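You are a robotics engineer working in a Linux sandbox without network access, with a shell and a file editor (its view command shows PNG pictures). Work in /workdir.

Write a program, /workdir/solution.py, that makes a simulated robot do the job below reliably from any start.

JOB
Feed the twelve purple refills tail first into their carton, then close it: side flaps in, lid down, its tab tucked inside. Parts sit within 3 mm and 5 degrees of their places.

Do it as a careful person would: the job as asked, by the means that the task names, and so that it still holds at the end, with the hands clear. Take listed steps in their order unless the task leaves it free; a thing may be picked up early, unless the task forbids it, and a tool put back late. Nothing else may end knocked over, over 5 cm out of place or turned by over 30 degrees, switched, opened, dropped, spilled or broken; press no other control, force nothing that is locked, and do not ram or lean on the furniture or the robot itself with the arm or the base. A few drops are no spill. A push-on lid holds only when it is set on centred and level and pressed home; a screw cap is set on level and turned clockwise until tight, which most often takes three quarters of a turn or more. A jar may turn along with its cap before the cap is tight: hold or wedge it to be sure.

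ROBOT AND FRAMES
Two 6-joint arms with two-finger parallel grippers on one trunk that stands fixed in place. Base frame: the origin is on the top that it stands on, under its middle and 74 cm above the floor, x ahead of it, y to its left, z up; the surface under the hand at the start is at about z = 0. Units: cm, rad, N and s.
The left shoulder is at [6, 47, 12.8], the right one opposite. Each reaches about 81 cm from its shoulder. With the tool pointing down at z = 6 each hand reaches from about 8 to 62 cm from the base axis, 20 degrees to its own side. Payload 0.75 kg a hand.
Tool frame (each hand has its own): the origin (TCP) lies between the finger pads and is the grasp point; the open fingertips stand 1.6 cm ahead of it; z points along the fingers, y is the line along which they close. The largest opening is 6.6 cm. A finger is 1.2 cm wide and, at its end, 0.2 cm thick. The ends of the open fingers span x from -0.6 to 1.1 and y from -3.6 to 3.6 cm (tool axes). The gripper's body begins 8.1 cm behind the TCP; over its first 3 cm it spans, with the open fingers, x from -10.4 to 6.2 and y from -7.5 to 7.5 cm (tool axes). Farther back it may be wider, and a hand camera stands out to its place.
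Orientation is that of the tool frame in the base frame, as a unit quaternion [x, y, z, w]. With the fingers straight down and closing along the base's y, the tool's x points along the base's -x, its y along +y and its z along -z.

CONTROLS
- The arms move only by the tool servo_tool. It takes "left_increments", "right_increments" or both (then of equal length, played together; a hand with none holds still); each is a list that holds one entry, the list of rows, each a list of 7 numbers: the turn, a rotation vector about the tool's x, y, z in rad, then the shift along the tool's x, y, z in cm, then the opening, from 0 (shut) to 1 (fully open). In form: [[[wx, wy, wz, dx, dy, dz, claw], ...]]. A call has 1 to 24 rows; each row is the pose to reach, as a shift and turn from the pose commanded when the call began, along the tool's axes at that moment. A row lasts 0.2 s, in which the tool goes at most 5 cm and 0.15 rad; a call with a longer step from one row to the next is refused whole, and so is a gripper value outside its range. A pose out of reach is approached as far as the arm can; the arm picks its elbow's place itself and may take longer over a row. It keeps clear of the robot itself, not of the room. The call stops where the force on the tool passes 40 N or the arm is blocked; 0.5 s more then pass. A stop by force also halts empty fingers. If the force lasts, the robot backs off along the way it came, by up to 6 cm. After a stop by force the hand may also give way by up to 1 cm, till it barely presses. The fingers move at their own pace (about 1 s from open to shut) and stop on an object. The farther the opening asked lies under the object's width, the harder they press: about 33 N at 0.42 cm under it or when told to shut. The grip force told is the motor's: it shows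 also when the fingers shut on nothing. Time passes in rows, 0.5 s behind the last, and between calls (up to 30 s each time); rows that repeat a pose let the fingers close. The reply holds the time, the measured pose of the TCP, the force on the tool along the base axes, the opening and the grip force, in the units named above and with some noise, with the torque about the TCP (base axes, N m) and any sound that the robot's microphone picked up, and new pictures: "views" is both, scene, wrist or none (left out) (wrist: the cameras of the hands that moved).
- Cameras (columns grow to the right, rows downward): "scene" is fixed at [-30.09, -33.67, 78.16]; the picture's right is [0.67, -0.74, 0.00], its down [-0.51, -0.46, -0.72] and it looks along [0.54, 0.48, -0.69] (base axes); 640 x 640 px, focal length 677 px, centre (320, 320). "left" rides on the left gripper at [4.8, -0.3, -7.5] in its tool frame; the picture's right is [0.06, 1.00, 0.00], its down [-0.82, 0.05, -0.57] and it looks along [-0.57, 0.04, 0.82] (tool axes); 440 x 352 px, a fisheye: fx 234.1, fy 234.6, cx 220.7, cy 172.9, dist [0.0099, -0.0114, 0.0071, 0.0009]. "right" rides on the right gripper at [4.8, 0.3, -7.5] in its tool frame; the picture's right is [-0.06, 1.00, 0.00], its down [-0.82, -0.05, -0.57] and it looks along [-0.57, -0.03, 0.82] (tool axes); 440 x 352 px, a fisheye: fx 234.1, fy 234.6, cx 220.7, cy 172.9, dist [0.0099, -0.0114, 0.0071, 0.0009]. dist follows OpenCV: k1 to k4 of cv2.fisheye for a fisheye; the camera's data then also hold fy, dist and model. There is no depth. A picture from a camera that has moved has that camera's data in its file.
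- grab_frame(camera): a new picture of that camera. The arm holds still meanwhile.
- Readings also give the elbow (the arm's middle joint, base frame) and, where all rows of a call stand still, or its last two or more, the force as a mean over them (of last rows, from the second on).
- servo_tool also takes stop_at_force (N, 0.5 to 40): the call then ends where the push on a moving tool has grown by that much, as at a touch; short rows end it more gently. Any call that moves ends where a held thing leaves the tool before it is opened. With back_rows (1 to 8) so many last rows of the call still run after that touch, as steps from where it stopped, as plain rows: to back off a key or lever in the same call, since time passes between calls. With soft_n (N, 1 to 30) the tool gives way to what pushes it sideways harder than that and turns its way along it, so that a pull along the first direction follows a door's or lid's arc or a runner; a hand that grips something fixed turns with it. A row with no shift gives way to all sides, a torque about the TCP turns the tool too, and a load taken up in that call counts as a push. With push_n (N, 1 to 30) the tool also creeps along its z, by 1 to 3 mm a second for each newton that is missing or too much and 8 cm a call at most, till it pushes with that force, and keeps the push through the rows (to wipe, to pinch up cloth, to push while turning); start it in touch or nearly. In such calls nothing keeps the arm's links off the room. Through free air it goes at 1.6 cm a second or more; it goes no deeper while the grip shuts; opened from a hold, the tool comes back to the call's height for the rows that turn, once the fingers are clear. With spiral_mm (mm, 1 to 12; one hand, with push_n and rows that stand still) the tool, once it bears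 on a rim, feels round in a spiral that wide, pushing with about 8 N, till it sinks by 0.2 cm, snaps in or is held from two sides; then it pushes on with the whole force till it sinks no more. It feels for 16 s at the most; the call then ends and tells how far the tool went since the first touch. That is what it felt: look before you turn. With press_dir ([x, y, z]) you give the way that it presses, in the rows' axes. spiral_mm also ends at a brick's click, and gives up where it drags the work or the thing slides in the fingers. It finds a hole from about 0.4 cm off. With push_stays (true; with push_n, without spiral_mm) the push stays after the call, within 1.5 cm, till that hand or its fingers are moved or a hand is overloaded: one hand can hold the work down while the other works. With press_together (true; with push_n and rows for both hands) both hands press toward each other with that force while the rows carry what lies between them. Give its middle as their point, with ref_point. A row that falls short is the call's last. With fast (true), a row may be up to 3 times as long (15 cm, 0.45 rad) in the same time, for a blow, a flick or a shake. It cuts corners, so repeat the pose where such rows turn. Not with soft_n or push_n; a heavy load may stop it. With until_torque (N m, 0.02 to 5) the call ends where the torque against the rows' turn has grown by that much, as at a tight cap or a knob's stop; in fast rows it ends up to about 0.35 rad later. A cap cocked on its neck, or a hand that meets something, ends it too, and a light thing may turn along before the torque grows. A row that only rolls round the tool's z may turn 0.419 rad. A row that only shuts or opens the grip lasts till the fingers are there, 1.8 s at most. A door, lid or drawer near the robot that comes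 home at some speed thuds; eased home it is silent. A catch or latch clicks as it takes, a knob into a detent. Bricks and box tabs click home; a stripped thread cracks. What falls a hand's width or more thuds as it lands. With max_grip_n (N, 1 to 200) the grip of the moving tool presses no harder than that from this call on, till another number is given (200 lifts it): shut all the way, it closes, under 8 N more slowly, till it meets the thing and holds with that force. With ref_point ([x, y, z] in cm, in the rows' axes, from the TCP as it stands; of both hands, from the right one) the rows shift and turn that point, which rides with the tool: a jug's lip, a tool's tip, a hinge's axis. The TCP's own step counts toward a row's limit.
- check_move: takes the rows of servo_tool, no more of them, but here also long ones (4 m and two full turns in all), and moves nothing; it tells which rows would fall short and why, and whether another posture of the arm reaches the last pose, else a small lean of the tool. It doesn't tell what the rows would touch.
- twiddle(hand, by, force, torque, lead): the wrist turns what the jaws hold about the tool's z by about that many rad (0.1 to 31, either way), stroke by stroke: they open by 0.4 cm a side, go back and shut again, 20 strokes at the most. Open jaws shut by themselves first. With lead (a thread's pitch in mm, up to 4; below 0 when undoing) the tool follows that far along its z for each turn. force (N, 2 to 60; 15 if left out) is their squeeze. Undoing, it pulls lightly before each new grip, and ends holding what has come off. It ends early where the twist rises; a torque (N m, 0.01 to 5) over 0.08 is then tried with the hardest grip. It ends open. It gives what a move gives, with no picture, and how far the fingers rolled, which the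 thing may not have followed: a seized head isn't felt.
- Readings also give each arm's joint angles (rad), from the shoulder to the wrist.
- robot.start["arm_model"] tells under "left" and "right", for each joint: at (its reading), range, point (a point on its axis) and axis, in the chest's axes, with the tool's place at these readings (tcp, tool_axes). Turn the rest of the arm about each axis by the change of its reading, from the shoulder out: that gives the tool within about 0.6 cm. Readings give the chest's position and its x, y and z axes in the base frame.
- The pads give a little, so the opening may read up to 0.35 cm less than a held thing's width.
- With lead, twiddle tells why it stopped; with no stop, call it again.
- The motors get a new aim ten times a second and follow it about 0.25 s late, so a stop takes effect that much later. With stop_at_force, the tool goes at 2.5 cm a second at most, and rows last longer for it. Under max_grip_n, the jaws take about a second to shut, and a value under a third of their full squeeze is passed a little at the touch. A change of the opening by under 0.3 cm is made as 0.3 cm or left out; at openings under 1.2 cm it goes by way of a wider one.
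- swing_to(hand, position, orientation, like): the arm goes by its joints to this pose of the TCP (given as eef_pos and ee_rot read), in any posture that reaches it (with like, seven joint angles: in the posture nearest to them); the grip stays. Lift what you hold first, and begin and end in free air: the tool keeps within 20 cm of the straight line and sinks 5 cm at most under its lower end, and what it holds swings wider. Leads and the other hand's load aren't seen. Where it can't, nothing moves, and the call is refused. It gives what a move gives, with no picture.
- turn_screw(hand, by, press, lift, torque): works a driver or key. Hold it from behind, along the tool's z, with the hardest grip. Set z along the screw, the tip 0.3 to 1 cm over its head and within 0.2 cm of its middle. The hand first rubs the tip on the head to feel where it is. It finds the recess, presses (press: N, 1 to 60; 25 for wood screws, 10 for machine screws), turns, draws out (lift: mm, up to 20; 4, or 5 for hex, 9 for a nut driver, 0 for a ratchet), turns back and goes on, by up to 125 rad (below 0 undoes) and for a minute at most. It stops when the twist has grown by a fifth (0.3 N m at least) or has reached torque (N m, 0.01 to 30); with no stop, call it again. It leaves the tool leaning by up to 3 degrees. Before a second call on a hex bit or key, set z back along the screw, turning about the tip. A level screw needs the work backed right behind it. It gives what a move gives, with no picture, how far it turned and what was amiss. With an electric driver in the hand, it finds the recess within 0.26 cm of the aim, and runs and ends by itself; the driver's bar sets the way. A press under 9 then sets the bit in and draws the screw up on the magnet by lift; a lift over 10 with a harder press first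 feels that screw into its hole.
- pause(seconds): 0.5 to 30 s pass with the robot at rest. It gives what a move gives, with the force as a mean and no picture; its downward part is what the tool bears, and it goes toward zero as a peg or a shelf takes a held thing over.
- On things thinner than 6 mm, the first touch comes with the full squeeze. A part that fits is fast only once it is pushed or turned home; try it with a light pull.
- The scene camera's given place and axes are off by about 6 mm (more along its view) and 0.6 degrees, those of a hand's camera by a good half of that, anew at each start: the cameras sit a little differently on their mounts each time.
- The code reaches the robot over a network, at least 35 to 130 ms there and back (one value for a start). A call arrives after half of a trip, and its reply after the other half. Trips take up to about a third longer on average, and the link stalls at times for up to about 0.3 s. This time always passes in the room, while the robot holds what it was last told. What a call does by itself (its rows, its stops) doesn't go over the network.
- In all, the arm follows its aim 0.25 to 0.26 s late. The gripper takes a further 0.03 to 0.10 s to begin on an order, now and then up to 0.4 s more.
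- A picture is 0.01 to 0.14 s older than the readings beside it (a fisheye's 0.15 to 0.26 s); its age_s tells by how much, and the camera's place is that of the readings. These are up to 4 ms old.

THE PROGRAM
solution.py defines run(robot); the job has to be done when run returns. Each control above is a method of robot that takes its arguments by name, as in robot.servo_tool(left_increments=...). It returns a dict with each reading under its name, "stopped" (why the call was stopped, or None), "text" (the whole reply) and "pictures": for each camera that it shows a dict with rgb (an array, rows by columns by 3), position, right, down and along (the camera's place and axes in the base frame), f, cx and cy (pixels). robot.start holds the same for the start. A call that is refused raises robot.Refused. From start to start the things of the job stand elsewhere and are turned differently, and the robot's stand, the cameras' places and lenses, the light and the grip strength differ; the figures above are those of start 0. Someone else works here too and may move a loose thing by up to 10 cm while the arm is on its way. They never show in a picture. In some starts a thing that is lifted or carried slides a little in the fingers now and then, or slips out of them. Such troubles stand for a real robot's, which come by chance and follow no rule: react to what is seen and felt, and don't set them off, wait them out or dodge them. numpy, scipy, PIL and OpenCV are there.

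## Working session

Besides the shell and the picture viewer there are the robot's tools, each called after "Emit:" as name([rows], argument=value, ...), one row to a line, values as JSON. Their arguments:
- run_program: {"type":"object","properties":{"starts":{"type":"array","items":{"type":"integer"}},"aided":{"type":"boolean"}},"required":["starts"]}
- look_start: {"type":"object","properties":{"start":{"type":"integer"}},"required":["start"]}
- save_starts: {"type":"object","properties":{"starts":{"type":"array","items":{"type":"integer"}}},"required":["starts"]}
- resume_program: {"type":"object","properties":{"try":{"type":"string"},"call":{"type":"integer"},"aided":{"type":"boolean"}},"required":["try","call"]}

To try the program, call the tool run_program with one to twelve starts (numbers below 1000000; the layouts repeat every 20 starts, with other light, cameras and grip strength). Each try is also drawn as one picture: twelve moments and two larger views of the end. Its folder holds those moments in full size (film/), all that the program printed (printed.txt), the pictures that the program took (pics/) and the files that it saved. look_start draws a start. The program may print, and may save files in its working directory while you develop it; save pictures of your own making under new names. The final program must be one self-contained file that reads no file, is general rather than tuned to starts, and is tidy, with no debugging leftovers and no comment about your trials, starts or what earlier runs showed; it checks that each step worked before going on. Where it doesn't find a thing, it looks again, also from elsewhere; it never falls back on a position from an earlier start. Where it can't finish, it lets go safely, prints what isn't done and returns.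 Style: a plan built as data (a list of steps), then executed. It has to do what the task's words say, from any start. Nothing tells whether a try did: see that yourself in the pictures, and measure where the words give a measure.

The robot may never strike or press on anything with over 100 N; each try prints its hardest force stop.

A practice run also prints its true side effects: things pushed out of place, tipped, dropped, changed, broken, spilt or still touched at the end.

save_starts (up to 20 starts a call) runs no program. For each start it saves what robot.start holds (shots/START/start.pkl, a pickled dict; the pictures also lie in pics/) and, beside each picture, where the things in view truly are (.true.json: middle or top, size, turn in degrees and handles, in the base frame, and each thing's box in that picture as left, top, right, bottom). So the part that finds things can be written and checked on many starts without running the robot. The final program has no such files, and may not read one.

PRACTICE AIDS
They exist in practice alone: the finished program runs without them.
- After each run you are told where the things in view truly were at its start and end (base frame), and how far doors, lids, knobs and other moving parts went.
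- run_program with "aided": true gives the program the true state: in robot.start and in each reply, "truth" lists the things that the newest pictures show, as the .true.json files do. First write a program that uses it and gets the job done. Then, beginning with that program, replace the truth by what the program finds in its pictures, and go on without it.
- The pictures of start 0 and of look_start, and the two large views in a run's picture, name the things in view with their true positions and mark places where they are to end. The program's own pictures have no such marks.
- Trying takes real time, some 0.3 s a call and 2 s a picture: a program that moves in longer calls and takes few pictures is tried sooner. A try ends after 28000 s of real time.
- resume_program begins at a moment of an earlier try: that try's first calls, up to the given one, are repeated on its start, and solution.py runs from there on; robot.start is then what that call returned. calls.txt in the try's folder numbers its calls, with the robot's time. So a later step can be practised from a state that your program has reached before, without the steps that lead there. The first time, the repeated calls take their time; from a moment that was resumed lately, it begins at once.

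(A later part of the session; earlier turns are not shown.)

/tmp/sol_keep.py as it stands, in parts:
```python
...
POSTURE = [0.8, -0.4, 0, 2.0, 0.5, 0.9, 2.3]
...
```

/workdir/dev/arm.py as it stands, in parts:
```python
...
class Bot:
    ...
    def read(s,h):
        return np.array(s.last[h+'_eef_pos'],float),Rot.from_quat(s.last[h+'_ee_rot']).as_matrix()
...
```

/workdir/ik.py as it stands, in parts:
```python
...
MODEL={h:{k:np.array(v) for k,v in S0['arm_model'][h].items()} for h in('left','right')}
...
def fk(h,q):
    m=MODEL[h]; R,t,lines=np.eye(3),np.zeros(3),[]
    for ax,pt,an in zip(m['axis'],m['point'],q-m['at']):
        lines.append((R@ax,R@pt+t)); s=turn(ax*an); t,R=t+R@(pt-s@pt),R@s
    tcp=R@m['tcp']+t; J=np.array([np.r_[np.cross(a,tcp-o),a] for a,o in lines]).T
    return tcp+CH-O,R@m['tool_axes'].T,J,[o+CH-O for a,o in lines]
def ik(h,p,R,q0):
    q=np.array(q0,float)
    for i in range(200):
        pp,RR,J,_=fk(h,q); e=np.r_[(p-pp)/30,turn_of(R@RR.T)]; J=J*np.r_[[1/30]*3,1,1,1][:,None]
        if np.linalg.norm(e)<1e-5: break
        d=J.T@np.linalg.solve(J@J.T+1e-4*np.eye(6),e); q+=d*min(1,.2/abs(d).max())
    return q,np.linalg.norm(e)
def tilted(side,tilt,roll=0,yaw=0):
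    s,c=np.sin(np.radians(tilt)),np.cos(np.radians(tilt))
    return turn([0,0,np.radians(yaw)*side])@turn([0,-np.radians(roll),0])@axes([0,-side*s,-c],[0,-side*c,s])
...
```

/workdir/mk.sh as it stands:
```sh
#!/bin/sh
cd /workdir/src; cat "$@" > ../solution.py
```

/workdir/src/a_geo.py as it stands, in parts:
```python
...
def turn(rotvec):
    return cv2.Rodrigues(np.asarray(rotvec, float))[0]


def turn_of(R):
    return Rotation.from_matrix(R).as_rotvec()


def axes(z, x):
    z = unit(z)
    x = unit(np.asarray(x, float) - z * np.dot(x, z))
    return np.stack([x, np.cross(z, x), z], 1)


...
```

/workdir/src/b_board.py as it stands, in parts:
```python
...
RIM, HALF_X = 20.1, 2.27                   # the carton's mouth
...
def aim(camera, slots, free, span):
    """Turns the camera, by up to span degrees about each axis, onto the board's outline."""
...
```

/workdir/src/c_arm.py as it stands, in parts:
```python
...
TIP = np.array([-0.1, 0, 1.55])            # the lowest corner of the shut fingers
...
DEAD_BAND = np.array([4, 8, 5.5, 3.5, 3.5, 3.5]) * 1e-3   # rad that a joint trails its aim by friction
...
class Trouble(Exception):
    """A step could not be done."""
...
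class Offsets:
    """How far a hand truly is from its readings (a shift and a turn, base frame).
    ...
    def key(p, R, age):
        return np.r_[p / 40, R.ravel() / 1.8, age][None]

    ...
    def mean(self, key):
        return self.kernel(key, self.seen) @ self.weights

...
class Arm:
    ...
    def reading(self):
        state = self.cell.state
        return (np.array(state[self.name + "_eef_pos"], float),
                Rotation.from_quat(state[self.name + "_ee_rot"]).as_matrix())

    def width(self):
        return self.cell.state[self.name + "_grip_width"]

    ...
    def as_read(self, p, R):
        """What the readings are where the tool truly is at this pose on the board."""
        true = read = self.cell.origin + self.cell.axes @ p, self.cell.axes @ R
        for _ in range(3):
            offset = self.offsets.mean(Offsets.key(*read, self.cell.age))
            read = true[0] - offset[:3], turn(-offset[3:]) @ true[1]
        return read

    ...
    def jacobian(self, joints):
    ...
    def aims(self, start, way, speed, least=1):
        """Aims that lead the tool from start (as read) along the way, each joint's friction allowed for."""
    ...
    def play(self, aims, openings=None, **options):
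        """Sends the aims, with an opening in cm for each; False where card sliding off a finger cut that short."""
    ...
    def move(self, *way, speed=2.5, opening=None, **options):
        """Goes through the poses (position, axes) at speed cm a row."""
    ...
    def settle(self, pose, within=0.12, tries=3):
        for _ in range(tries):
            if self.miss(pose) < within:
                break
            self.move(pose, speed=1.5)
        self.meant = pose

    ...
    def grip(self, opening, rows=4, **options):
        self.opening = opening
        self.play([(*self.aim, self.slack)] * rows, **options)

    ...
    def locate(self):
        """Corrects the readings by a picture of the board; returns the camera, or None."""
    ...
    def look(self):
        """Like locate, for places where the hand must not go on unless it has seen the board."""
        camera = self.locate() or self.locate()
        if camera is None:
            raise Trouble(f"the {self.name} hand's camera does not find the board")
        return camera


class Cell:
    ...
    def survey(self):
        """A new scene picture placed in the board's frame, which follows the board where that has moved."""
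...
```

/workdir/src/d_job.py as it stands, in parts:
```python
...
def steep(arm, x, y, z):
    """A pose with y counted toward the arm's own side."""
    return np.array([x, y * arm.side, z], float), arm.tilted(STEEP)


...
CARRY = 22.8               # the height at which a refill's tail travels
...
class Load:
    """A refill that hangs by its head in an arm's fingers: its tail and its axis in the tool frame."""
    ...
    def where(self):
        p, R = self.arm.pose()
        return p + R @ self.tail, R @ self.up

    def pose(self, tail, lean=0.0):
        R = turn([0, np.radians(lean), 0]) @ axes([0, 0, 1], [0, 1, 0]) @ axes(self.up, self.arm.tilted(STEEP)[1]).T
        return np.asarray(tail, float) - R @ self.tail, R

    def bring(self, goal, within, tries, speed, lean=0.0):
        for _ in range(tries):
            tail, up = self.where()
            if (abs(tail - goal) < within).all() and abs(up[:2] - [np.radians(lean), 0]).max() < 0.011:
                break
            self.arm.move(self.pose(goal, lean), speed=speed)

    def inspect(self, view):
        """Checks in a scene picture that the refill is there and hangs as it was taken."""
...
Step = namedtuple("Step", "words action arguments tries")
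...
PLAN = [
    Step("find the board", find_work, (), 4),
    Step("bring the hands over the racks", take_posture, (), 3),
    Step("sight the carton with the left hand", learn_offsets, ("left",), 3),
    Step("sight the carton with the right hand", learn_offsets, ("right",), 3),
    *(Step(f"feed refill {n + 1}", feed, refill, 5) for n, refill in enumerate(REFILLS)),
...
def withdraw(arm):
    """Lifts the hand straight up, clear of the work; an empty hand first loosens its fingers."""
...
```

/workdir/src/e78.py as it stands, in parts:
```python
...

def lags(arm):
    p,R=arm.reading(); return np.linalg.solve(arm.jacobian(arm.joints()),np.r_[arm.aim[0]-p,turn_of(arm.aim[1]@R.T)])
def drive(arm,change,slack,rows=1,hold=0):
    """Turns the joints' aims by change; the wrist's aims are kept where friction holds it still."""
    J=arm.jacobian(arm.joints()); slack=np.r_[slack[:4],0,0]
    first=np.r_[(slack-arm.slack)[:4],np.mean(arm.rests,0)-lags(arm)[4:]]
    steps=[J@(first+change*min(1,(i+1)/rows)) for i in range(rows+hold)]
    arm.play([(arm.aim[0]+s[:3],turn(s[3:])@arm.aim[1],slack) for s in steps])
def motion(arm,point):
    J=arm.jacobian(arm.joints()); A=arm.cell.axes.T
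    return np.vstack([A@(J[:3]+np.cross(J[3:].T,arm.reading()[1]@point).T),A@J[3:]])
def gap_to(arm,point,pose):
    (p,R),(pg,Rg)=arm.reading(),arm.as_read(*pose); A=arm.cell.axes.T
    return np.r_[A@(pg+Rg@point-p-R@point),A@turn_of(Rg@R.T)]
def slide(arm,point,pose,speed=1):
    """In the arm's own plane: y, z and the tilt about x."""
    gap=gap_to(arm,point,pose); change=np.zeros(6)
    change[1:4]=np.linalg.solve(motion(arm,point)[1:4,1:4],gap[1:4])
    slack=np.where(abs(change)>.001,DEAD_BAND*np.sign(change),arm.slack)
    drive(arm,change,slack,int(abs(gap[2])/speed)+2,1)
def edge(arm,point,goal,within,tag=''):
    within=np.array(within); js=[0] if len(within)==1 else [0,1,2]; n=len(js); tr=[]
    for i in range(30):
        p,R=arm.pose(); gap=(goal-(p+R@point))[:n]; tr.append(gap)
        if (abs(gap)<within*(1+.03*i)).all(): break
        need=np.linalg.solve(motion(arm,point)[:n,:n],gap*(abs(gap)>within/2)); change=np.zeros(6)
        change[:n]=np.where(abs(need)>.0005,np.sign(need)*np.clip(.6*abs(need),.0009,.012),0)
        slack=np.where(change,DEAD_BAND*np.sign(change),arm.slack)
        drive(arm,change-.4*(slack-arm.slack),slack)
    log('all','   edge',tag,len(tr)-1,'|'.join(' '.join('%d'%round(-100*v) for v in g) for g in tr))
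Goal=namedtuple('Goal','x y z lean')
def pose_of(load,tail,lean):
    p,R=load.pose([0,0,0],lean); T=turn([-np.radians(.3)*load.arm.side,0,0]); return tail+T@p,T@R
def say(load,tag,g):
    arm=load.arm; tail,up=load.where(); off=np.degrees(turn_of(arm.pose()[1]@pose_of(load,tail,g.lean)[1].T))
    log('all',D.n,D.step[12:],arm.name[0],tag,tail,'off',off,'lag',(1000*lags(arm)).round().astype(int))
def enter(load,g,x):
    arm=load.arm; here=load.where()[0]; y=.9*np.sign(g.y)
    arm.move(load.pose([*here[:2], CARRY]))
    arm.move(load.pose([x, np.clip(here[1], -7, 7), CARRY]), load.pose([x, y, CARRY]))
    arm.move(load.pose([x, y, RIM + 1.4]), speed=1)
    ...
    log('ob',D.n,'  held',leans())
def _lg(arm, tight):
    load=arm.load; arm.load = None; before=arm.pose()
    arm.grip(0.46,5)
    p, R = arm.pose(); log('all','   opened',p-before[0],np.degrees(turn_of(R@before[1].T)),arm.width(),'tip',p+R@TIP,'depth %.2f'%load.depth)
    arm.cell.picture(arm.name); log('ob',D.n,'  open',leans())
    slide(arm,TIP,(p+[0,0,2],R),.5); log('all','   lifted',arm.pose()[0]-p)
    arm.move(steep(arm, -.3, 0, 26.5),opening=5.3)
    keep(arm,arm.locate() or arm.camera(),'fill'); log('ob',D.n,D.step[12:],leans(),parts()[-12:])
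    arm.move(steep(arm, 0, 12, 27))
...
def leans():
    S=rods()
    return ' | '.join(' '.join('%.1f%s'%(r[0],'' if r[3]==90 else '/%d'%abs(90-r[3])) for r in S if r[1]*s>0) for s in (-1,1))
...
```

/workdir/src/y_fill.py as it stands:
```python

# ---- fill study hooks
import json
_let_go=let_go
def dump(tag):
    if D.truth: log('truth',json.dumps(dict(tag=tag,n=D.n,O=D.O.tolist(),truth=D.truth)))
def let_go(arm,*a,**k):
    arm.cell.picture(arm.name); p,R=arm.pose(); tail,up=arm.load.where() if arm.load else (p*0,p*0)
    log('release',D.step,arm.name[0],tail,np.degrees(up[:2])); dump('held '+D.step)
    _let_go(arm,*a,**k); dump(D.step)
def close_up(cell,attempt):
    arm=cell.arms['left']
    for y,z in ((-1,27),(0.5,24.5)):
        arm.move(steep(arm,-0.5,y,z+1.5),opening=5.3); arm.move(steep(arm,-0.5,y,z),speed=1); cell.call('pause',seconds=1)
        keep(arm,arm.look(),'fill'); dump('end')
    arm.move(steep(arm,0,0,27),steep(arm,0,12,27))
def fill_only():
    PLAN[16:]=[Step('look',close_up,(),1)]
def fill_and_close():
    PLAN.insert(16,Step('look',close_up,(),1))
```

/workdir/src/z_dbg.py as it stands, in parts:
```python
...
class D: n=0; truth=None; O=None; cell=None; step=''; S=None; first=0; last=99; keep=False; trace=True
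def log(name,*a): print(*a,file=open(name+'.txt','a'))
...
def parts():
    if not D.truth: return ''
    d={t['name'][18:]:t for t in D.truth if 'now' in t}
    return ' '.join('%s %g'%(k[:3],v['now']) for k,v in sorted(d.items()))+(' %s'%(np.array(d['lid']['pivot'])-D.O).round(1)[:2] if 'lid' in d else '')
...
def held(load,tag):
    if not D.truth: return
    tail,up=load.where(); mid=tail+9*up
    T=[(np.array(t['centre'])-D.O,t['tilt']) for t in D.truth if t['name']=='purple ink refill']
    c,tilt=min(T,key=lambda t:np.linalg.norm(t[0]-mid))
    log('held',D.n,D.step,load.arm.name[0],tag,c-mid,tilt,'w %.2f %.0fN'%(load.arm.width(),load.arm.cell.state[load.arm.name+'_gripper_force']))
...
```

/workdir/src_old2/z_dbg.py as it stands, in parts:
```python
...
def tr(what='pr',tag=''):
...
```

```bash
cd /workdir; cut -c1-220 runs/109*/all.txt | head -30
```

```text
   align [ 0.    0.05 -0.38] [ 0.15  0.09 -0.03] [ 0. -4.]
   align [ 0.   -0.22  0.3 ] [-0.18 -0.13  0.08] [ 1. -1.]
   align [-0.    0.38 -0.03] [ 0.29  0.13 -0.16] [-0.  3.]
   align [ 0.   -0.28  0.15] [-0.26 -0.11  0.25] [-4.  0.]
   align [0.   0.29 0.02] [ 0.18  0.06 -0.2 ] [-10.   2.]
   align [ 0.   -0.19 -0.11] [-0.14 -0.07 -0.36] [3. 0.]
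48 1 l top [-0.83 -0.94 21.07] off [-0.31  1.27 -1.25] lag [ -6 -29   1   8  -7   0]
   edge top 7 -113|-76|-27|-12|-11|-10|-8|2
57 1 l in [-9.87 -0.68 19.22] off [-0.5  18.14 -5.79] lag [  4 -26  -2   3  -2  -3]
   align [ 0.   -0.14 -0.01] [ 0.04 -0.08  0.1 ] [-47. 117.]
65 1 l top [-1.07  0.08 20.5 ] off [ 0.66 -0.51 -7.11] lag [ 153  -98   24 -244  -54  117]
   edge top 29 -140|-46|30|52|55|58|52|54|47|17|-22|-30|-49|-110|-161|-258|-355|-446|-557|-697|-852|-1021|-1216|-1400|-1464|-1489|-1479|-1463|-1451|-1429
```

```bash
cd /workdir; cat > t54.py <<'EOF'
exec(open('/workdir/ik.py').read().split("if __name__")[0])
np.set_printoptions(precision=2,suppress=True,linewidth=200)
for y0 in (0,-5,5):
 for tilt in (40,32):
  print('y0',y0,'tilt',tilt); q=np.array(POSTURE)*1.
  for z in (21.5,18,14,10,6.5,3):
    R=tilted(1,tilt); p=np.array([-1.8,-.4+y0,z+18])
    q,e=ik('left',p,R,q); _,_,J,o=fk('left',q); J=J[:,[0,1,3,4,5,6]]
    Jt=J[:3]+np.cross(J[3:].T,[0,-.8,-18]).T
    print(z,'q',q[[0,1,3,4,5,6]],'dx',Jt[0].round(0),'dy',Jt[1].round(0),'lean',J[4],'' if e<1e-3 else 'NO')
print(o)
EOF
python3 t54.py | head -30
```

```text
y0 0 tilt 40
21.5 q [1.26 0.09 1.05 0.2  1.34 2.85] dx [-48.   3.  -6. -34. -10. -11.] dy [-11.  -8.  20.  -9.  32.  -0.] lean [0.   0.31 0.31 0.86 0.22 0.64] 
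18 q [1.26 0.04 1.24 0.21 1.2  2.82] dx [-48.   2.  -8. -34. -11. -11.] dy [-11.  -5.  23. -10.  32.  -0.] lean [0.   0.31 0.31 0.91 0.24 0.64] 
14 q [1.26 0.01 1.41 0.23 1.06 2.79] dx [-48.   0.  -9. -33. -12. -11.] dy [-11.  -1.  27. -10.  31.  -0.] lean [0.   0.31 0.31 0.94 0.27 0.64] 
10 q [ 1.26 -0.01  1.56  0.25  0.93  2.75] dx [-48.  -1. -10. -32. -13. -11.] dy [-11.   3.  31. -10.  31.  -0.] lean [0.   0.31 0.31 0.95 0.29 0.64] 
6.5 q [ 1.26 -0.    1.67  0.27  0.81  2.71] dx [-48.  -2. -11. -30. -14. -11.] dy [-11.   6.  35. -10.  30.  -0.] lean [0.   0.31 0.31 0.95 0.32 0.64] 
3 q [1.26 0.02 1.77 0.31 0.71 2.66] dx [-48.  -3. -12. -28. -16. -11.] dy [-11.   9.  38. -10.  30.  -0.] lean [0.   0.31 0.31 0.93 0.35 0.64] 
y0 0 tilt 32
21.5 q [1.28 0.22 0.8  0.15 1.58 2.89] dx [-48.   3.  -6. -34.  -9.  -9.] dy [-11.  -8.  18.  -9.  34.  -0.] lean [0.   0.29 0.29 0.82 0.21 0.53] 
18 q [1.28 0.14 1.04 0.16 1.42 2.87] dx [-48.   2.  -7. -35. -10.  -9.] dy [-11.  -5.  23.  -9.  34.  -0.] lean [0.   0.29 0.29 0.89 0.23 0.53] 
14 q [1.28 0.09 1.25 0.16 1.26 2.84] dx [-48.   0.  -8. -35. -11.  -9.] dy [-11.  -1.  27. -10.  33.  -0.] lean [0.   0.29 0.29 0.93 0.25 0.53] 
10 q [1.28 0.07 1.41 0.17 1.12 2.82] dx [-48.  -1.  -9. -34. -11.  -9.] dy [-11.   3.  31. -10.  33.  -0.] lean [0.   0.29 0.29 0.95 0.27 0.53] 
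6.5 q [1.28 0.07 1.53 0.18 1.01 2.79] dx [-48.  -2. -10. -33. -12.  -9.] dy [-11.   6.  34. -10.  33.  -0.] lean [0.   0.29 0.29 0.96 0.29 0.53] 
3 q [1.28 0.08 1.64 0.2  0.9  2.77] dx [-48.  -3. -11. -31. -13.  -9.] dy [-11.   9.  38. -10.  32.  -0.] lean [0.   0.29 0.29 0.95 0.31 0.53] 
y0 -5 tilt 40
21.5 q [1.3  0.3  0.74 0.18 1.42 2.9 ] dx [-53.   2.  -5. -35.  -8. -11.] dy [-11.  -8.  17.  -8.  32.  -0.] lean [0.   0.27 0.27 0.83 0.18 0.64] 
18 q [1.3  0.22 0.99 0.18 1.26 2.87] dx [-53.   1.  -6. -35.  -9. -11.] dy [-11.  -5.  22.  -8.  32.  -0.] lean [0.   0.27 0.27 0.9  0.2  0.64] 
14 q [1.3  0.18 1.19 0.2  1.1  2.84] dx [-53.   0.  -7. -34. -10. -11.] dy [-11.  -1.  26.  -9.  32.  -0.] lean [0.   0.27 0.27 0.94 0.23 0.64] 
10 q [1.3  0.16 1.35 0.21 0.96 2.81] dx [-53.  -1.  -9. -33. -11. -11.] dy [-11.   3.  30.  -9.  31.  -0.] lean [0.   0.27 0.27 0.96 0.25 0.64] 
6.5 q [1.3  0.16 1.47 0.23 0.85 2.77] dx [-53.  -2.  -9. -31. -12. -11.] dy [-11.   6.  34.  -9.  31.  -0.] lean [0.   0.27 0.27 0.96 0.28 0.64] 
3 q [1.3  0.17 1.57 0.26 0.74 2.73] dx [-53.  -3. -10. -29. -14. -11.] dy [-11.   9.  37.  -9.  31.  -0.] lean [0.   0.27 0.27 0.95 0.3  0.64] 
y0 -5 tilt 32
21.5 q [1.31 0.65 0.06 0.14 1.89 2.96] dx [-52.   2.  -3. -31.  -6.  -9.] dy [-11.  -8.  12.  -6.  34.  -0.] lean [0.   0.26 0.26 0.63 0.15 0.53] NO
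18 q [ 1.31  0.87 -0.31  0.15  2.03  2.99] dx [-53.   1.  -2. -28.  -5.  -9.] dy [-11.  -5.   9.  -5.  35.  -0.] lean [0.   0.26 0.26 0.51 0.13 0.53] 
14 q [ 1.31  1.06 -0.59  0.16  2.12  3.  ] dx [-53.   0.  -2. -25.  -5.  -9.] dy [-11.  -1.   8.  -4.  35.  -0.] lean [0.   0.26 0.26 0.44 0.12 0.53] 
10 q [ 1.31  1.21 -0.78  0.16  2.16  3.01] dx [-53.  -1.  -2. -24.  -5.  -9.] dy [-11.   3.   7.  -4.  35.  -0.] lean [0.   0.26 0.26 0.4  0.11 0.53] 
6.5 q [ 1.31  1.33 -0.92  0.17  2.17  3.01] dx [-53.  -2.  -2. -24.  -5.  -9.] dy [-11.   6.   7.  -4.  35.  -0.] lean [0.   0.26 0.26 0.39 0.11 0.53] 
3 q [ 1.31  1.45 -1.03  0.17  2.17  3.01] dx [-53.  -3.  -2. -24.  -5.  -9.] dy [-11.   9.   7.  -4.  35.  -0.] lean [0.   0.26 0.26 0.39 0.11 0.53] 
y0 5 tilt 40
21.5 q [ 1.21 -0.08  1.26  0.24  1.31  2.8 ] dx [-43.   3.  -8. -34. -12. -11.] dy [-11.  -8.  20. -11.  31.  -0.] lean [0.   0.35 0.35 0.86 0.26 0.64] 
```

```bash
cd /workdir; python3 - <<'EOF'
s=open('src/e78.py').read()
a=s.index('def lags(arm)'); b=s.index('def _lg(arm')
new='''def lags(arm):
    p,R=arm.reading(); return np.linalg.solve(arm.jacobian(arm.joints()),np.r_[arm.aim[0]-p,turn_of(arm.aim[1]@R.T)])
REST=np.array([2.5,-3,-1])*1e-3
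def rest(arm,js):
    """Sets the aims of wrist joints to where friction holds them firmly."""
    change=np.zeros(6); change[js]=(np.r_[0,0,0,REST]-lags(arm))[js]; s=arm.jacobian(arm.joints())@change
    slack=arm.slack.copy(); slack[js]=0
    return arm.aim[0]+s[:3],turn(s[3:])@arm.aim[1],slack
def motion(arm,point):
    J=arm.jacobian(arm.joints()); A=arm.cell.axes.T
    return np.vstack([A@(J[:3]+np.cross(J[3:].T,arm.reading()[1]@point).T),A@J[3:]])
def joints_for(arm,pose):
    joints=arm.joints(); driven=arm.model['axis'].any(1); (p,R),(g,G)=arm.reading(),arm.as_read(*pose)
    for _ in range(60): joints[driven]+=np.linalg.solve(arm.jacobian(joints),np.r_[g-p,turn_of(G@R.T)]/60)
    return joints[driven]
def slide(arm,point,pose,speed=1):
    """With the forearm's roll held still; the tool twists about the upright through the point instead."""
    joints=arm.joints(); driven=arm.model['axis'].any(1); (p,R),(g,G)=arm.reading(),arm.as_read(*pose)
    up=(turn(arm.offsets.mean(Offsets.key(p,R,arm.cell.age))[3:])).T[:,2]
    ap,aR,slack0=rest(arm,[3]); lead,lead_turn,slack=ap-p,aR@R.T,slack0; aims=[]
    count=int(np.linalg.norm(g+G@point-p-R@point)/speed)+2
    for left in range(count*4,0,-1):
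        J=arm.jacobian(joints); r=R@point
        M=np.vstack([J[:3]+np.cross(J[3:].T,r).T,J[3:]]); M[:,3]=np.r_[0,0,0,up]
        e=turn_of(G@R.T); spin=turn(-up*(e@up))
        change=np.linalg.solve(M,np.r_[g+G@point-p-r,turn_of(spin@G@R.T)])/left; change[3]=0
        step=J@change; joints[driven]+=change; R=turn(step[3:])@R; p=p+r+M[:3]@change-R@point
        slack=np.where(abs(change)*count*4>.001,DEAD_BAND*np.sign(change),slack); extra=J@(slack-slack0)
        if left%4==1: aims.append((p+lead+extra[:3],turn(extra[3:])@lead_turn@R,slack))
    arm.play(aims+aims[-1:])
def edge(arm,point,goal,within,tag=''):
    within=np.array(within); n=len(within); tr=[]
    for i in range(30):
        p,R=arm.pose(); gap=(goal-(p+R@point))[:n]; tr.append(gap)
        if (abs(gap)<within*(1+.03*i)).all(): break
        if abs(gap).max()>2: raise Trouble('far off')
        need=np.linalg.solve(motion(arm,point)[:n,:n],gap*(abs(gap)>within/2)); change=np.zeros(6)
        change[:n]=np.where(abs(need)>.0005,np.sign(need)*np.clip(.6*abs(need),.0009,.012),0)
        ap,aR,was=rest(arm,[3,4,5]); slack=np.where(change,DEAD_BAND*np.sign(change),was)
        s=arm.jacobian(arm.joints())@(change+.6*(slack-was))
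        arm.play([(ap+s[:3],turn(s[3:])@aR,slack)])
    if len(tr)>1: log('all','   edge',tag,len(tr)-1,'|'.join(' '.join('%d'%round(-100*v) for v in g) for g in tr))
Goal=namedtuple('Goal','x y z lean')
def pose_of(load,tail,lean,twist=0):
    p,R=load.pose([0,0,0],lean); T=turn([0,0,twist])@turn([-np.radians(.3)*load.arm.side,0,0]); return tail+T@p,T@R
def say(load,tag,g):
    arm=load.arm; tail,up=load.where(); off=np.degrees(turn_of(arm.pose()[1]@pose_of(load,tail,g.lean)[1].T))
    log('all',D.n,D.step[12:],arm.name[0],tag,tail,'lean %.2f %.2f tw %.1f'%(np.degrees(up[0])-g.lean,np.degrees(up[1])*arm.side,off[2]*arm.side),'q %.3f'%arm.joints()[4],'lag',(1000*lags(arm)).round().astype(int))
def enter(load,g,x):
    arm=load.arm; here=load.where()[0]; y=.9*np.sign(g.y)
    arm.move(load.pose([*here[:2], CARRY]))
    arm.move(load.pose([x, np.clip(here[1], -7, 7), CARRY]), load.pose([x, y, CARRY]))
    arm.move(load.pose([x, y, RIM + 1.4]), speed=1)
    view = arm.cell.survey()
    arm.look()
    load.inspect(view)
    top=np.array([x,y,RIM+1.2])
    low,plain,twisted=(joints_for(arm,pose)[3] for pose in (pose_of(load,np.array(g[:3]),g.lean),pose_of(load,top,g.lean),pose_of(load,top,g.lean,.1)))
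    twist=.1*(low-plain)/(twisted-plain); log('all','   rolls %.3f %.3f twist %.1f'%(low,plain,np.degrees(twist)))
    arm.move(*(pose_of(load,top,g.lean,twist*t) for t in (.33,.66,1)))
    arm.locate(); held(load,'top'); say(load,'twisted',g)
    slide(arm,load.tail,pose_of(load,np.array([x,y,RIM+.6]),g.lean)); say(load,'top',g)
    edge(arm,load.tail,[x,0,0],[.06],'top')
    slide(arm,load.tail,pose_of(load,np.array([x,y,RIM-2]),g.lean),.5); say(load,'in',g)
    if load.where()[0][2] > RIM - 1.0:
        raise Trouble("the refill's tail has caught at the mouth")
def lower(load,g,x,n):
    arm=load.arm; y=1.12*np.sign(g.y)
    for z in (14,10,6.5,g.z+.35):
        slide(arm,load.tail,pose_of(load,np.array([x,y,z]),g.lean)); say(load,'down',g)
        if z==10: arm.locate(); held(load,'mid'); log('ob',D.n,'  mid',leans())
    arm.locate(); say(load,'located',g); log('ob',D.n,'  down',leans())
    edge(arm,load.tail,np.array([x,g.y,g.z]),[.2,.07,.15],'yz')
    edge(arm,load.tail,np.array([g.x,g.y,g.z]),[.04,.07,.15],'x'); say(load,'there',g)
    arm.locate(); dump('stroke %s'%D.step[12:]); tail,up=load.where()
    log('creep',D.step[12:],arm.name[0],'go',np.array(g[:3]),tail-g[:3],np.degrees(up[:2]),tail+9*up,'max 0')
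    log('ob',D.n,'  held',leans())
'''
s=s[:a]+new+s[b:]
s=s.replace("slide(arm,TIP,(p+[0,0,2],R),.5)","slide(arm,TIP,(p+[0,0,2],R),.5)")
open('src/e78.py','w').write(s)
EOF
cat > t55.py <<'EOF'
# offline check of slide() against the model
exec(open('/workdir/ik.py').read().split("if __name__")[0])
np.set_printoptions(precision=3,suppress=True,linewidth=200)
src=open('src/e78.py').read(); ns={}
exec(''.join(open('src/'+f).read() for f in('a_geo.py','b_board.py','c_arm.py','d_job.py','z_dbg.py','y_fill.py','e78.py')),ns)
Arm=ns['Arm']
class C: axes=np.eye(3); origin=np.zeros(3); age=0
for h,side in(('left',1),('right',-1)):
  arm=Arm.__new__(Arm); arm.cell=C; arm.name=h; arm.side=side; arm.model=MODEL[h]; arm.offsets=ns['Offsets'](); arm.slack=np.zeros(6)
  st={'q':np.array(POSTURE)*1.}
  def go(p,R):
      for t in range(3): st['q'],e=ik(h,p,R,st['q'])
      arm.aim=(p,R)
  arm.joints=lambda:st['q'].copy(); arm.reading=lambda:fk(h,st['q'])[:2]
  arm.play=lambda aims:[go(a[0],a[1]) for a in aims]
  ns['REST']*=0; ns['DEAD_BAND']=ns['DEAD_BAND']*0
  go(np.array([0,10.*side,28]),tilted(side,40)); go(np.array([-4,23.3*side,19.35]),tilted(side,40))
  load=ns['Load'](arm,(-4,22.5*side)); top=np.array([-1.87,-.9*side,21.3]); go(*load.pose(top))
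  P=ns['pose_of']; low,plain,tw=(ns['joints_for'](arm,p)[3] for p in(P(load,np.array([-1.8,-1.25*side,3]),0),P(load,top,0),P(load,top,0,.1)))
  twist=.1*(low-plain)/(tw-plain); print(h,low,plain,np.degrees(twist)); go(*P(load,top,0,twist))
  for z in (18,14,10,6.5,3):
      ns['slide'](arm,load.tail,P(load,np.array([-1.87,-1.1*side,z]),0)); t,u=load.where()
      print(t,np.degrees(u[:2]),'tw %.1f'%np.degrees(turn_of(arm.pose()[1]@P(load,t,0)[1].T))[2],st['q'])
EOF
python3 t55.py
```

```text
left 0.31335601564411003 0.2082992824412367 -6.690506611110979
[-1.87 -1.1  18.  ] [0.03 0.3 ] tw -6.0 [1.22 0.05 0.   1.23 0.31 1.23 2.68]
[-1.87 -1.1  14.  ] [0.03 0.3 ] tw -4.7 [1.23 0.01 0.   1.41 0.31 1.08 2.66]
[-1.87 -1.1  10.  ] [0.02 0.3 ] tw -3.1 [ 1.24 -0.01  0.    1.56  0.31  0.94  2.66]
[-1.87 -1.1   6.5 ] [0.01 0.3 ] tw -1.5 [ 1.25 -0.01  0.    1.68  0.31  0.82  2.66]
[-1.87 -1.1   3.  ] [-0.   0.3] tw 0.4 [1.26 0.01 0.   1.78 0.31 0.7  2.67]
right 0.3029510871482377 0.2019094938599363 6.880094627187449
[-1.87  1.1  18.  ] [ 0.03 -0.3 ] tw 6.2 [1.23 0.08 0.   1.18 0.3  1.24 2.69]
[-1.87  1.1  14.  ] [ 0.03 -0.3 ] tw 4.9 [1.24 0.04 0.   1.37 0.3  1.09 2.67]
[-1.87  1.1  10.  ] [ 0.02 -0.3 ] tw 3.3 [1.25 0.03 0.   1.52 0.3  0.95 2.66]
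[-1.87  1.1   6.5 ] [ 0.01 -0.3 ] tw 1.7 [1.26 0.03 0.   1.64 0.3  0.82 2.66]
[-1.87  1.1   3.  ] [-0.  -0.3] tw -0.1 [1.27 0.04 0.   1.74 0.3  0.7  2.67]
```

```bash
cd /workdir; python3 - <<'EOF'
s=open('src/e78.py').read()
a=s.index('def slide(arm'); b=s.index('def edge(arm')
s=s[:a]+'''def slide(arm,point,pose,speed=1,rolls=None):
    """With both rolls of the wrist held still, or turned by rolls; they alone decide the twist and the lean."""
    joints=arm.joints(); driven=arm.model['axis'].any(1); (p,R),(g,G)=arm.reading(),arm.as_read(*pose)
    ap,aR,slack0=rest(arm,[3,5]); lead,lead_turn,slack=ap-p,aR@R.T,slack0; aims=[]
    count=int(np.linalg.norm(g+G@point-p-R@point)/speed)+(2 if rolls is None else 4)
    change=np.zeros(6); free=[0,1,2,4]; across=G[:,1]
    if rolls is not None: change[[3,5]]=rolls/(4*count)
    for left in range(count*4,0,-1):
        J=arm.jacobian(joints); r=R@point
        M=np.vstack([J[:3]+np.cross(J[3:].T,r).T,R[:,1]@J[3:]]); change[free]=0
        change[free]=np.linalg.solve(M[:,free],np.r_[g+G@point-p-r,R[:,1]@turn_of(G@R.T)]/left-M@change)
        joints[driven]+=change; R=turn(J[3:]@change)@R; p=p+r+M[:3]@change-R@point
        slack=np.where(abs(change)*count*4>.001,DEAD_BAND*np.sign(change),slack); extra=J@(slack-slack0)
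        if left%4==1: aims.append((p+lead+extra[:3],turn(extra[3:])@lead_turn@R,slack))
    arm.play(aims+aims[-1:])
'''+s[b:]
a=s.index('    top=np.array([x,y,RIM+1.2])'); b=s.index("    slide(arm,load.tail,pose_of(load,np.array([x,y,RIM+.6])")
s=s[:a]+'''    top=pose_of(load,np.array([x,y,RIM+1.2]),g.lean); low=pose_of(load,np.array(g[:3]),g.lean)
    for i in range(8):
        rolls=(joints_for(arm,low)-arm.joints()[arm.model['axis'].any(1)])[[3,5]]
        log('all','   rolls',(1000*rolls).round(),'lean %.2f'%np.degrees(rolls@[.93,.64]))
        if i and abs(rolls@[.93,.64])<.0035+.0004*i and abs(rolls).max()<.015: break
        if i: slide(arm,load.tail,top,rolls=np.array([-.03,.03])); rolls=(joints_for(arm,low)-arm.joints()[arm.model['axis'].any(1)])[[3,5]]
        slide(arm,load.tail,top,rolls=rolls)
        if not i: arm.locate(); held(load,'top'); say(load,'twisted',g)
'''+s[b:]
open('src/e78.py','w').write(s)
t=open('t55.py').read()
t=t[:t.index("  P=ns['pose_of']")]+'''  P=ns['pose_of']; low=P(load,np.array([-1.8,-1.25*side,3]),0)
  for i in range(2):
    rolls=(ns['joints_for'](arm,low)-st['q'][[0,1,3,4,5,6]])[[3,5]]; print(rolls); ns['slide'](arm,load.tail,P(load,top,0),rolls=rolls)
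  for z in (21,18,14,10,6.5,3):
      ns['slide'](arm,load.tail,P(load,np.array([-1.87,-1.1*side,z]),0)); t,u=load.where()
      print(t,np.degrees(u[:2]),'tw %.1f'%np.degrees(turn_of(arm.pose()[1]@P(load,t,0)[1].T))[2],st['q'])
'''
open('t55.py','w').write(t)
EOF
python3 t55.py; ./mk.sh a_geo.py b_board.py c_arm.py d_job.py z_dbg.py y_fill.py e78.py
```

```text
[ 0.11 -0.19]
[ 0. -0.]
[-1.87 -1.1  21.  ] [-1.22  0.4 ] tw -9.2 [1.22 0.09 0.   1.06 0.31 1.36 2.65]
[-1.87 -1.1  18.  ] [-0.42  0.32] tw -7.2 [1.22 0.05 0.   1.22 0.31 1.24 2.65]
[-1.87 -1.1  14.  ] [0.22 0.29] tw -4.9 [1.22 0.01 0.   1.41 0.31 1.09 2.65]
[-1.87 -1.1  10.  ] [0.44 0.29] tw -2.9 [ 1.23 -0.    0.    1.56  0.31  0.95  2.65]
[-1.87 -1.1   6.5 ] [0.34 0.3 ] tw -1.4 [ 1.24 -0.    0.    1.68  0.31  0.82  2.65]
[-1.87 -1.1   3.  ] [-0.02  0.3 ] tw -0.0 [1.26 0.01 0.   1.78 0.31 0.7  2.66]
[ 0.1  -0.19]
[ 0. -0.]
[-1.87  1.1  21.  ] [-1.29 -0.4 ] tw 9.1 [1.23 0.13 0.   1.01 0.3  1.36 2.67]
[-1.87  1.1  18.  ] [-0.48 -0.33] tw 7.1 [1.23 0.08 0.   1.18 0.3  1.24 2.67]
[-1.87  1.1  14.  ] [ 0.16 -0.29] tw 4.8 [1.24 0.04 0.   1.37 0.3  1.09 2.67]
[-1.87  1.1  10.  ] [ 0.39 -0.29] tw 2.8 [1.24 0.03 0.   1.52 0.3  0.95 2.67]
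[-1.87  1.1   6.5 ] [ 0.31 -0.3 ] tw 1.3 [1.25 0.03 0.   1.64 0.3  0.82 2.67]
[-1.87  1.1   3.  ] [-0.02 -0.3 ] tw 0.0 [1.27 0.04 0.   1.74 0.3  0.7  2.67]
```

Emit:
run_program(starts=[1021], aided=true)

```text
start 1021: the program ran to its end; ended at 470 s after 424 calls; force stops 0; side effects: dozen refill is still touched; picture: runs/110_start1021/film.png
truly, at the start (base frame, cm): purple ink refill middle [14.8, 14.0, 10.3], turned 180.0 degrees; purple ink refill middle [22.8, 14.0, 10.3], turned 180.0 degrees; purple ink refill middle [14.8, 18.5, 10.3], turned 180.0 degrees; purple ink refill middle [22.8, 18.5, 10.3], turned 180.0 degrees; purple ink refill middle [14.8, 23.0, 10.3], turned 180.0 degrees; purple ink refill middle [22.8, 23.0, 10.3], turned 180.0 degrees; purple ink refill middle [14.8, -13.0, 10.3], turned 180.0 degrees; purple ink refill middle [22.8, -13.0, 10.3], turned 180.0 degrees; purple ink refill middle [14.8, -17.5, 10.3], turned 180.0 degrees; purple ink refill middle [22.8, -17.5, 10.3], turned 180.0 degrees; purple ink refill middle [14.8, -22.0, 10.3], turned 180.0 degrees; purple ink refill middle [22.8, -22.0, 10.3], turned 180.0 degrees; purple ink carton tuck tab middle [23.4, 0.5, 24.1], turned to 12.0 degrees (shut 100.0, open 0.0); purple ink carton lid middle [22.0, 0.5, 21.7], turned to 122.0 degrees (shut 0.0, open 150.0); purple ink carton left flap middle [19.0, 3.6, 21.1], turned to 112.0 degrees (shut 0.0, open 140.0); purple ink carton right flap middle [19.0, -2.7, 21.0], turned to 118.0 degrees (shut 0.0, open 140.0)
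truly, at the end (base frame, cm): purple ink refill middle [14.8, 14.0, 10.3], turned 0.0 degrees; purple ink refill middle [22.8, 14.0, 10.3], turned 0.0 degrees; purple ink refill middle [20.0, -0.7, 10.5], turned 179.0 degrees; purple ink refill middle [17.9, -0.8, 10.5], turned -1.0 degrees; purple ink refill middle [20.8, -0.8, 10.5], turned 177.0 degrees; purple ink refill middle [17.0, -0.8, 10.5], turned 1.0 degrees; purple ink refill middle [14.8, -13.0, 10.3], turned 0.0 degrees; purple ink refill middle [22.8, -13.0, 10.3], turned 0.0 degrees; purple ink refill middle [17.7, 1.6, 10.5], turned -11.0 degrees; purple ink refill middle [17.8, 1.2, 31.6], turned 28.0 degrees; purple ink refill middle [17.1, 1.7, 10.5], turned 3.0 degrees; purple ink refill middle [20.2, 1.7, 10.5], turned -179.0 degrees; purple ink carton tuck tab middle [23.6, 0.4, 24.0], turned to 12.0 degrees (shut 100.0, open 0.0); purple ink carton lid middle [22.1, 0.4, 21.6], turned to 124.5 degrees (shut 0.0, open 150.0); purple ink carton left flap middle [19.0, 3.5, 21.1], turned to 113.3 degrees (shut 0.0, open 140.0); purple ink carton right flap middle [19.0, -2.7, 21.0], turned to 118.1 degrees (shut 0.0, open 140.0)
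truly, parts that move: purple ink carton tuck tab turns from 100 (shut) to 0 (open) degrees: 12 at the start, 12 to 12 on the way, 12 at the end; purple ink carton lid turns from 0 (shut) to 150 (open) degrees: 122 at the start, 121.8 to 126.3 on the way, 124.5 at the end; purple ink carton left flap turns from 0 (shut) to 140 (open) degrees: 112 at the start, 112 to 113.3 on the way, 113.3 at the end; purple ink carton right flap turns from 0 (shut) to 140 (open) degrees: 118 at the start, 118 to 118.1 on the way, 118.1 at the end
feed refill 4: the refill's tail has caught at the mouth
feed refill 8: the refill's tail has caught at the mouth
feed refill 8: the refill's tail has caught at the mouth
Not done: feed refill 8; feed refill 9; feed refill 10; feed refill 11; feed refill 12; look
lef 113.3 lid 124.5 rig 118.1 tuc 12 [ 2.1 -0.1]
```

```bash
cd /workdir; d=$(ls -d runs/110*); cut -c1-170 $d/all.txt | head -75; cut -c1-120 $d/ob.txt | grep -v "mid\|down"
```

```text
   rolls [ 166. -263.] lean -0.77
43 1 l twisted [ 0.32 -0.73 21.34] lean -2.03 0.37 tw -13.1 q 0.377 lag [ -7  -9 -11  12  -4  -6]
   rolls [ 5. -4.] lean 0.11
44 1 l top [ 0.44 -1.06 20.6 ] lean -1.78 0.63 tw -12.4 q 0.375 lag [  3 -28   0   0  -6   2]
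   edge top 4 14|18|8|7|5
49 1 l in [ 0.17 -1.1  18.2 ] lean -1.15 0.73 tw -10.4 q 0.374 lag [  2 -24  -6   4   1  -2]
50 1 l down [ 0.35 -0.9  14.03] lean -0.23 0.12 tw -7.3 q 0.372 lag [  4 -27  -2   3  -5   0]
51 1 l down [ 0.3  -0.9   9.96] lean 0.00 0.20 tw -4.5 q 0.370 lag [  6 -25  -5   3  -5  -1]
53 1 l down [ 0.33 -1.18  6.62] lean -0.39 0.30 tw -2.9 q 0.368 lag [  3 -12   3   9  -7  -1]
54 1 l down [ 0.34 -1.    4.47] lean -0.60 0.38 tw -1.7 q 0.370 lag [ 5 -9 -8 -1  1  3]
55 1 l located [ 0.32 -1.04  4.5 ] lean -0.58 0.48 tw -1.8 q 0.370 lag [ 5 -9 -8 -1  1  3]
   edge yz 4 2 15 20|-10 20 7|-14 11 9|-17 9 -5|-18 7 -7
   edge x 5 -131 7 -7|-71 0 -11|-38 -9 -7|-28 -9 -7|-13 -7 2|-3 -6 2
64 1 l there [ 1.4  -1.25  4.32] lean -0.17 0.42 tw -0.9 q 0.386 lag [ -4 -18 -11   2  -2  -2]
   opened [-0.    0.06 -0.04] [ 0.18 -0.03 -0.08] 0.53 tip [ 1.93 -1.35 20.89] depth 1.40
   lifted [ 0.02 -0.18  2.1 ]
   rolls [ 155. -251.] lean -0.94
90 2 r twisted [ 0.18  0.86 21.47] lean -2.42 0.95 tw -12.0 q 0.428 lag [ -4  -2 -20   2   6  -1]
   rolls [-5.  3.] lean -0.15
91 2 r top [ 0.19  0.84 20.62] lean -1.95 0.22 tw -12.1 q 0.431 lag [-6 -6 -3  0 -5  2]
   edge top 2 -11|-10|-4
94 2 r in [ 0.54  0.78 17.89] lean -0.96 0.19 tw -9.3 q 0.429 lag [ -4 -23  -9   2   0   1]
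95 2 r down [ 0.42  1.02 13.89] lean 0.05 0.29 tw -6.6 q 0.433 lag [  8 -25  -9   0   3   2]
96 2 r down [ 0.03  1.   10.02] lean 0.61 0.08 tw -4.8 q 0.438 lag [  5 -28  -3  -1  -4   2]
98 2 r down [0.23 0.99 6.55] lean 0.33 0.10 tw -2.9 q 0.436 lag [  6 -30   3   2 -11   3]
99 2 r down [0.32 0.98 4.59] lean 0.22 0.33 tw -1.5 q 0.442 lag [  9 -11   0   0  -9  -2]
100 2 r located [0.2  1.03 4.6 ] lean 0.24 0.40 tw -1.5 q 0.442 lag [  9 -11   0   0  -9  -2]
   edge yz 3 -10 -16 35|-17 -18 14|-21 -18 -11|-22 -5 -9
   edge x 13 -131 -5 -9|-98 -11 -8|-39 -3 -5|-11 -12 -9|-8 -7 -3|-8 -9 -12|-1 -10 -6|7 -8 -2|7 -7 -3|8 -5 -2|6 -2 -3|6 -1 -3|6 -1 -4|3 0 -10
116 2 r there [1.42 1.19 4.15] lean 0.39 -0.20 tw -0.9 q 0.443 lag [ 7 -9 -8  1 -5  3]
   opened [-0.07  0.07 -0.03] [ 0.08 -0.08 -0.02] 0.53 tip [ 2.02  1.64 20.75] depth 1.35
   lifted [-0.02  0.04  1.9 ]
   rolls [ 132. -243.] lean -1.89
139 3 l twisted [ 0.41 -0.67 21.43] lean -1.56 0.32 tw -11.5 q 0.337 lag [ -5  -5 -18   4   0  -6]
   rolls [-5.  1.] lean -0.22
   rolls [ 3. -2.] lean 0.09
142 3 l top [ 0.5  -0.99 20.92] lean -1.87 0.42 tw -11.2 q 0.330 lag [ -6 -23   1   4 -11   0]
   edge top 6 20|16|12|11|8|7|7
149 3 l in [ 0.32 -1.   18.16] lean -1.16 0.46 tw -9.3 q 0.330 lag [  4 -24  -5   1  -5   3]
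150 3 l down [ 0.26 -0.92 14.05] lean -0.51 0.08 tw -6.9 q 0.326 lag [  2 -25  -3   7  -8  -2]
151 3 l down [ 0.27 -1.07 10.03] lean -0.29 0.42 tw -4.5 q 0.326 lag [  2 -24  -5   1  -3   0]
153 3 l down [ 0.39 -0.93  6.53] lean -0.41 0.26 tw -3.0 q 0.330 lag [ 6 -6 -6  1 -5  5]
154 3 l down [ 0.24 -1.16  3.47] lean -0.51 0.61 tw -1.9 q 0.340 lag [ 10  -4  -6 -11  -7  12]
155 3 l located [ 0.28 -1.15  3.46] lean -0.54 0.58 tw -1.8 q 0.340 lag [ 10  -4  -6 -11  -7  12]
   edge yz 5 -2 4 50|-35 6 17|-34 3 -13|-24 2 -6|-1 11 -8|13 3 -2
   edge x 10 -63 3 -2|-37 21 -9|-12 18 -11|-11 15 -12|6 -1 -3|12 -3 -5|13 -11 -4|15 -10 -4|14 -10 -4|9 -12 -2|-1 -6 -5
170 3 l there [ 1.05 -1.25  2.9 ] lean -0.95 -0.05 tw -2.0 q 0.344 lag [  5 -23  -5   4  -1  -3]
   opened [-0.02  0.04 -0.03] [ 0.18 -0.24 -0.17] 0.53 tip [ 0.76 -1.3  19.56] depth 1.31
   lifted [-0.04 -0.07  1.82]
   rolls [ 118. -237.] lean -2.41
194 4 r twisted [ 0.18  0.57 21.3 ] lean -1.83 0.31 tw -11.8 q 0.410 lag [ -6  -5 -20   2   1  -3]
   rolls [-4. -1.] lean -0.26
   rolls [ 6. -4.] lean 0.18
197 4 r top [ 0.44  0.87 20.53] lean -1.76 0.21 tw -11.0 q 0.403 lag [ -5 -27  -5  -1  -3  -2]
   edge top 3 14|24|28|3
201 4 r in [ 0.27  1.49 19.52] lean -1.25 2.56 tw -8.9 q 0.414 lag [ -2 -10   9  -5   1  -1]
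   rolls [ 122. -231.] lean -1.97
209 4 r twisted [ 0.04  0.59 21.21] lean -1.91 0.23 tw -12.1 q 0.408 lag [ -4  -7 -18   1   0   1]
   rolls [-7.  5.] lean -0.17
210 4 r top [ 0.23  0.95 20.95] lean -1.81 0.48 tw -11.8 q 0.410 lag [ -7 -30  13   2 -15  -1]
   edge top 6 -7|-14|-11|9|12|12|3
217 4 r in [ 0.48  1.05 18.14] lean -1.01 0.65 tw -9.0 q 0.407 lag [  3 -25  -6   6   0  -4]
218 4 r down [ 0.42  0.81 13.9 ] lean 0.09 -0.08 tw -6.6 q 0.407 lag [  7 -27  -2   2  -5   1]
219 4 r down [0.25 0.98 9.93] lean 0.48 0.11 tw -4.7 q 0.412 lag [ 10 -30   1  -3  -8   7]
221 4 r down [0.15 0.98 6.37] lean 0.26 0.20 tw -3.0 q 0.415 lag [  6 -13  -4   4  -3   0]
222 4 r down [0.32 1.07 3.35] lean -0.21 0.58 tw -1.3 q 0.415 lag [ 7 -6 -6  1 -3  1]
223 4 r located [0.23 1.09 3.36] lean -0.14 0.61 tw -1.3 q 0.415 lag [ 7 -6 -6  1 -3  1]
   edge yz 3 -7 -10 64|-16 -15 21|-21 -17 -18|-12 2 2
   edge x 3 -69 2 2|-64 -4 -3|-9 -7 -4|3 -7 -12
229 4 r there [0.9  1.12 2.6 ] lean -0.25 -0.27 tw -1.1 q 0.410 lag [ -6  -6 -19  -1  -2   4]
   opened [0.06 0.01 0.03] [ 0.   -0.15 -0.06] 0.5 tip [ 0.87  1.4  19.56] depth 1.07
   lifted [0.01 0.03 1.77]
   rolls [ 102. -211.] lean -2.30
254 5 l twisted [ 0.02 -0.72 21.45] lean -1.57 0.38 tw -10.2 q 0.307 lag [ -5  -7 -13   4  -2  -3]
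   rolls [-1.  1.] lean -0.04
65   held 1.7/2 | 
68   open 1.9/3 | 
71 1 1.8/2 |   [ 2.  -0.1]
117   held 2.0/2 | 1.8/2
120   open 2.0/2 | 1.7/3
123 2 1.9/1 | 1.7/2 12 [2.  0.1]
171   held 1.9/1 0.9/1 | 1.7/1
174   open 1.9/1 -0.6/10 | 1.7/1
177 3 1.9/1 -0.6/10 | 1.7/1  [ 2.1 -0.1]
230   held 1.9 -1.3/5 | 0.8 -1.1/6
233   open 1.9 -1.3/5 | 0.8 -1.1/6
236 4 1.9 -1.3/5 | 0.8 -1.1/6 12 [2.1 0.1]
281   held 1.9 0.5 -1.5/5 | 0.9/1 -1.2/5
284   open 1.9 0.4 -1.5/5 | 0.8 -1.2/5
287 5 1.9 0.4 -1.5/5 | 0.8 -1.2/5  [ 2.1 -0.1]
337   held 2.0/1 1.1/4 -1.5/4 | 1.4/4 0.0/1 -1.3/5
340   open 2.0/1 1.1/4 -1.5/4 | 1.4/4 -0.2/2 -1.3/5
343 6 2.0/1 1.1/4 -1.5/4 | 1.4/4 -0.8/6 -1.3/5 12 [2.1 0.1]
381   held 2.0/1 1.2/4 -0.4/1 -1.9/2 | 1.4/4 -1.0/2 -1.6/2
384   open 2.0/1 1.2/4 -0.8/4 -1.9/2 | 1.4/4 -1.1/2 -1.6/2
387 7 2.0/1 1.2/4 -0.8/4 -1.9/2 | 1.4/4 -1.1/2 -1.6/2  [ 2.1 -0.1]
```

```bash
cd /workdir; d=$(ls -d runs/110*); grep "there\|opened" $d/all.txt | cut -c1-130 | tail -6; cat > src/e79.py <<'EOF'
def gtest(cell,attempt):
    arm=cell.arms['left']; x,y=-4,22.5
    over, head = steep(arm, x, y + 1, 22.3), steep(arm, x, y + 1, 19.85)
    arm.move(steep(arm, x, y, 26), over, opening=2.6); arm.look(); arm.settle(over,.3,1); arm.move(head,speed=1.2); arm.settle(head,.12,3); arm.look()
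    for force in (200,2):
        for o in (.25,.32,.4,.46,.55):
            out=[]
            for k in range(3):
                arm.grip(0,5,max_grip_n=200)
                if force<100: arm.grip(0,3,max_grip_n=force)
                w=arm.width(); f=cell.state['left_gripper_force']; t=cell.state['clock']
                arm.grip(o,1); out.append('%.2f(%.0fN)>%.2f %.1fs'%(w,f,arm.width(),cell.state['clock']-t)); arm.grip(o,3); out[-1]+=' %.2f'%arm.width()
            log('all',force,o,' | '.join(out))
    arm.grip(0,5,max_grip_n=200); arm.load=load=Load(arm,(x,y)); cell.slots.remove((x,y)); p,R=arm.pose(); log('all','depth',19.3-(p+R@TIP)[2])
    arm.move((p+[0,0,6],R),speed=1.2); arm.move(load.pose([x,y,21.5])); arm.move(load.pose([-4,-.9,21.5]),load.pose([-1.2,-.9,21.5])); arm.look()
    load.bring([-1.2,-.9,21],[.15,.2,.5],4,1); arm.move(load.pose([-1.2,-.9,16]),speed=1)
    def show(tag):
        arm.locate(); tail,up=load.where(); c=[np.array(t['centre'])-D.O for t in D.truth if t['name']=='purple ink refill' and abs(t['centre'][1]-D.O[1])<4]
        log('all',tag,'tail',tail,'mid',tail+9*up,'true',c,parts()[-12:],'w %.2f %.1fN'%(arm.width(),cell.state['left_gripper_force']))
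    for z in (14,4):
        arm.move(load.pose([-1.2,-.9,z]),speed=1)
        for force in (200,1.5):
            arm.grip(0,3,max_grip_n=force); show('free %g'%force)
            for x in (-2.3,-2.7,-1.5):
                arm.move(load.pose([x,-.9,z]),speed=.2); show('at %g'%x)
    arm.load=None; arm.grip(1,max_grip_n=200); withdraw(arm)
PLAN[2:]=[Step('sight',learn_offsets,('left',),1),Step('probe',gtest,(),1)]
EOF
./mk.sh a_geo.py b_board.py c_arm.py d_job.py z_dbg.py e79.py
```

```text
280 5 l there [ 0.47 -1.2   3.09] lean 0.26 0.38 tw -0.6 q 0.330 lag [  4 -24  -6   2   0  -1]
   opened [-0.1   0.01 -0.  ] [ 0.   0.1 -0.2] 0.56 tip [ 0.43 -1.12 19.57] depth 1.53
336 6 r there [0.19 1.15 2.81] lean -1.14 -0.54 tw -1.8 q 0.372 lag [ -4 -25  -4   5  -5  -4]
   opened [-0.   -0.09 -0.04] [-0.04 -0.08  0.24] 0.5 tip [-0.15  1.57 19.53] depth 1.24
380 7 l there [-0.2  -1.28  2.72] lean -1.35 0.00 tw -1.5 q 0.293 lag [  4 -20  -6   3  -3  -2]
   opened [ 0.01 -0.02  0.02] [-0.18 -0.18 -0.03] 0.5 tip [-0.57 -1.37 19.65] depth 1.08
```

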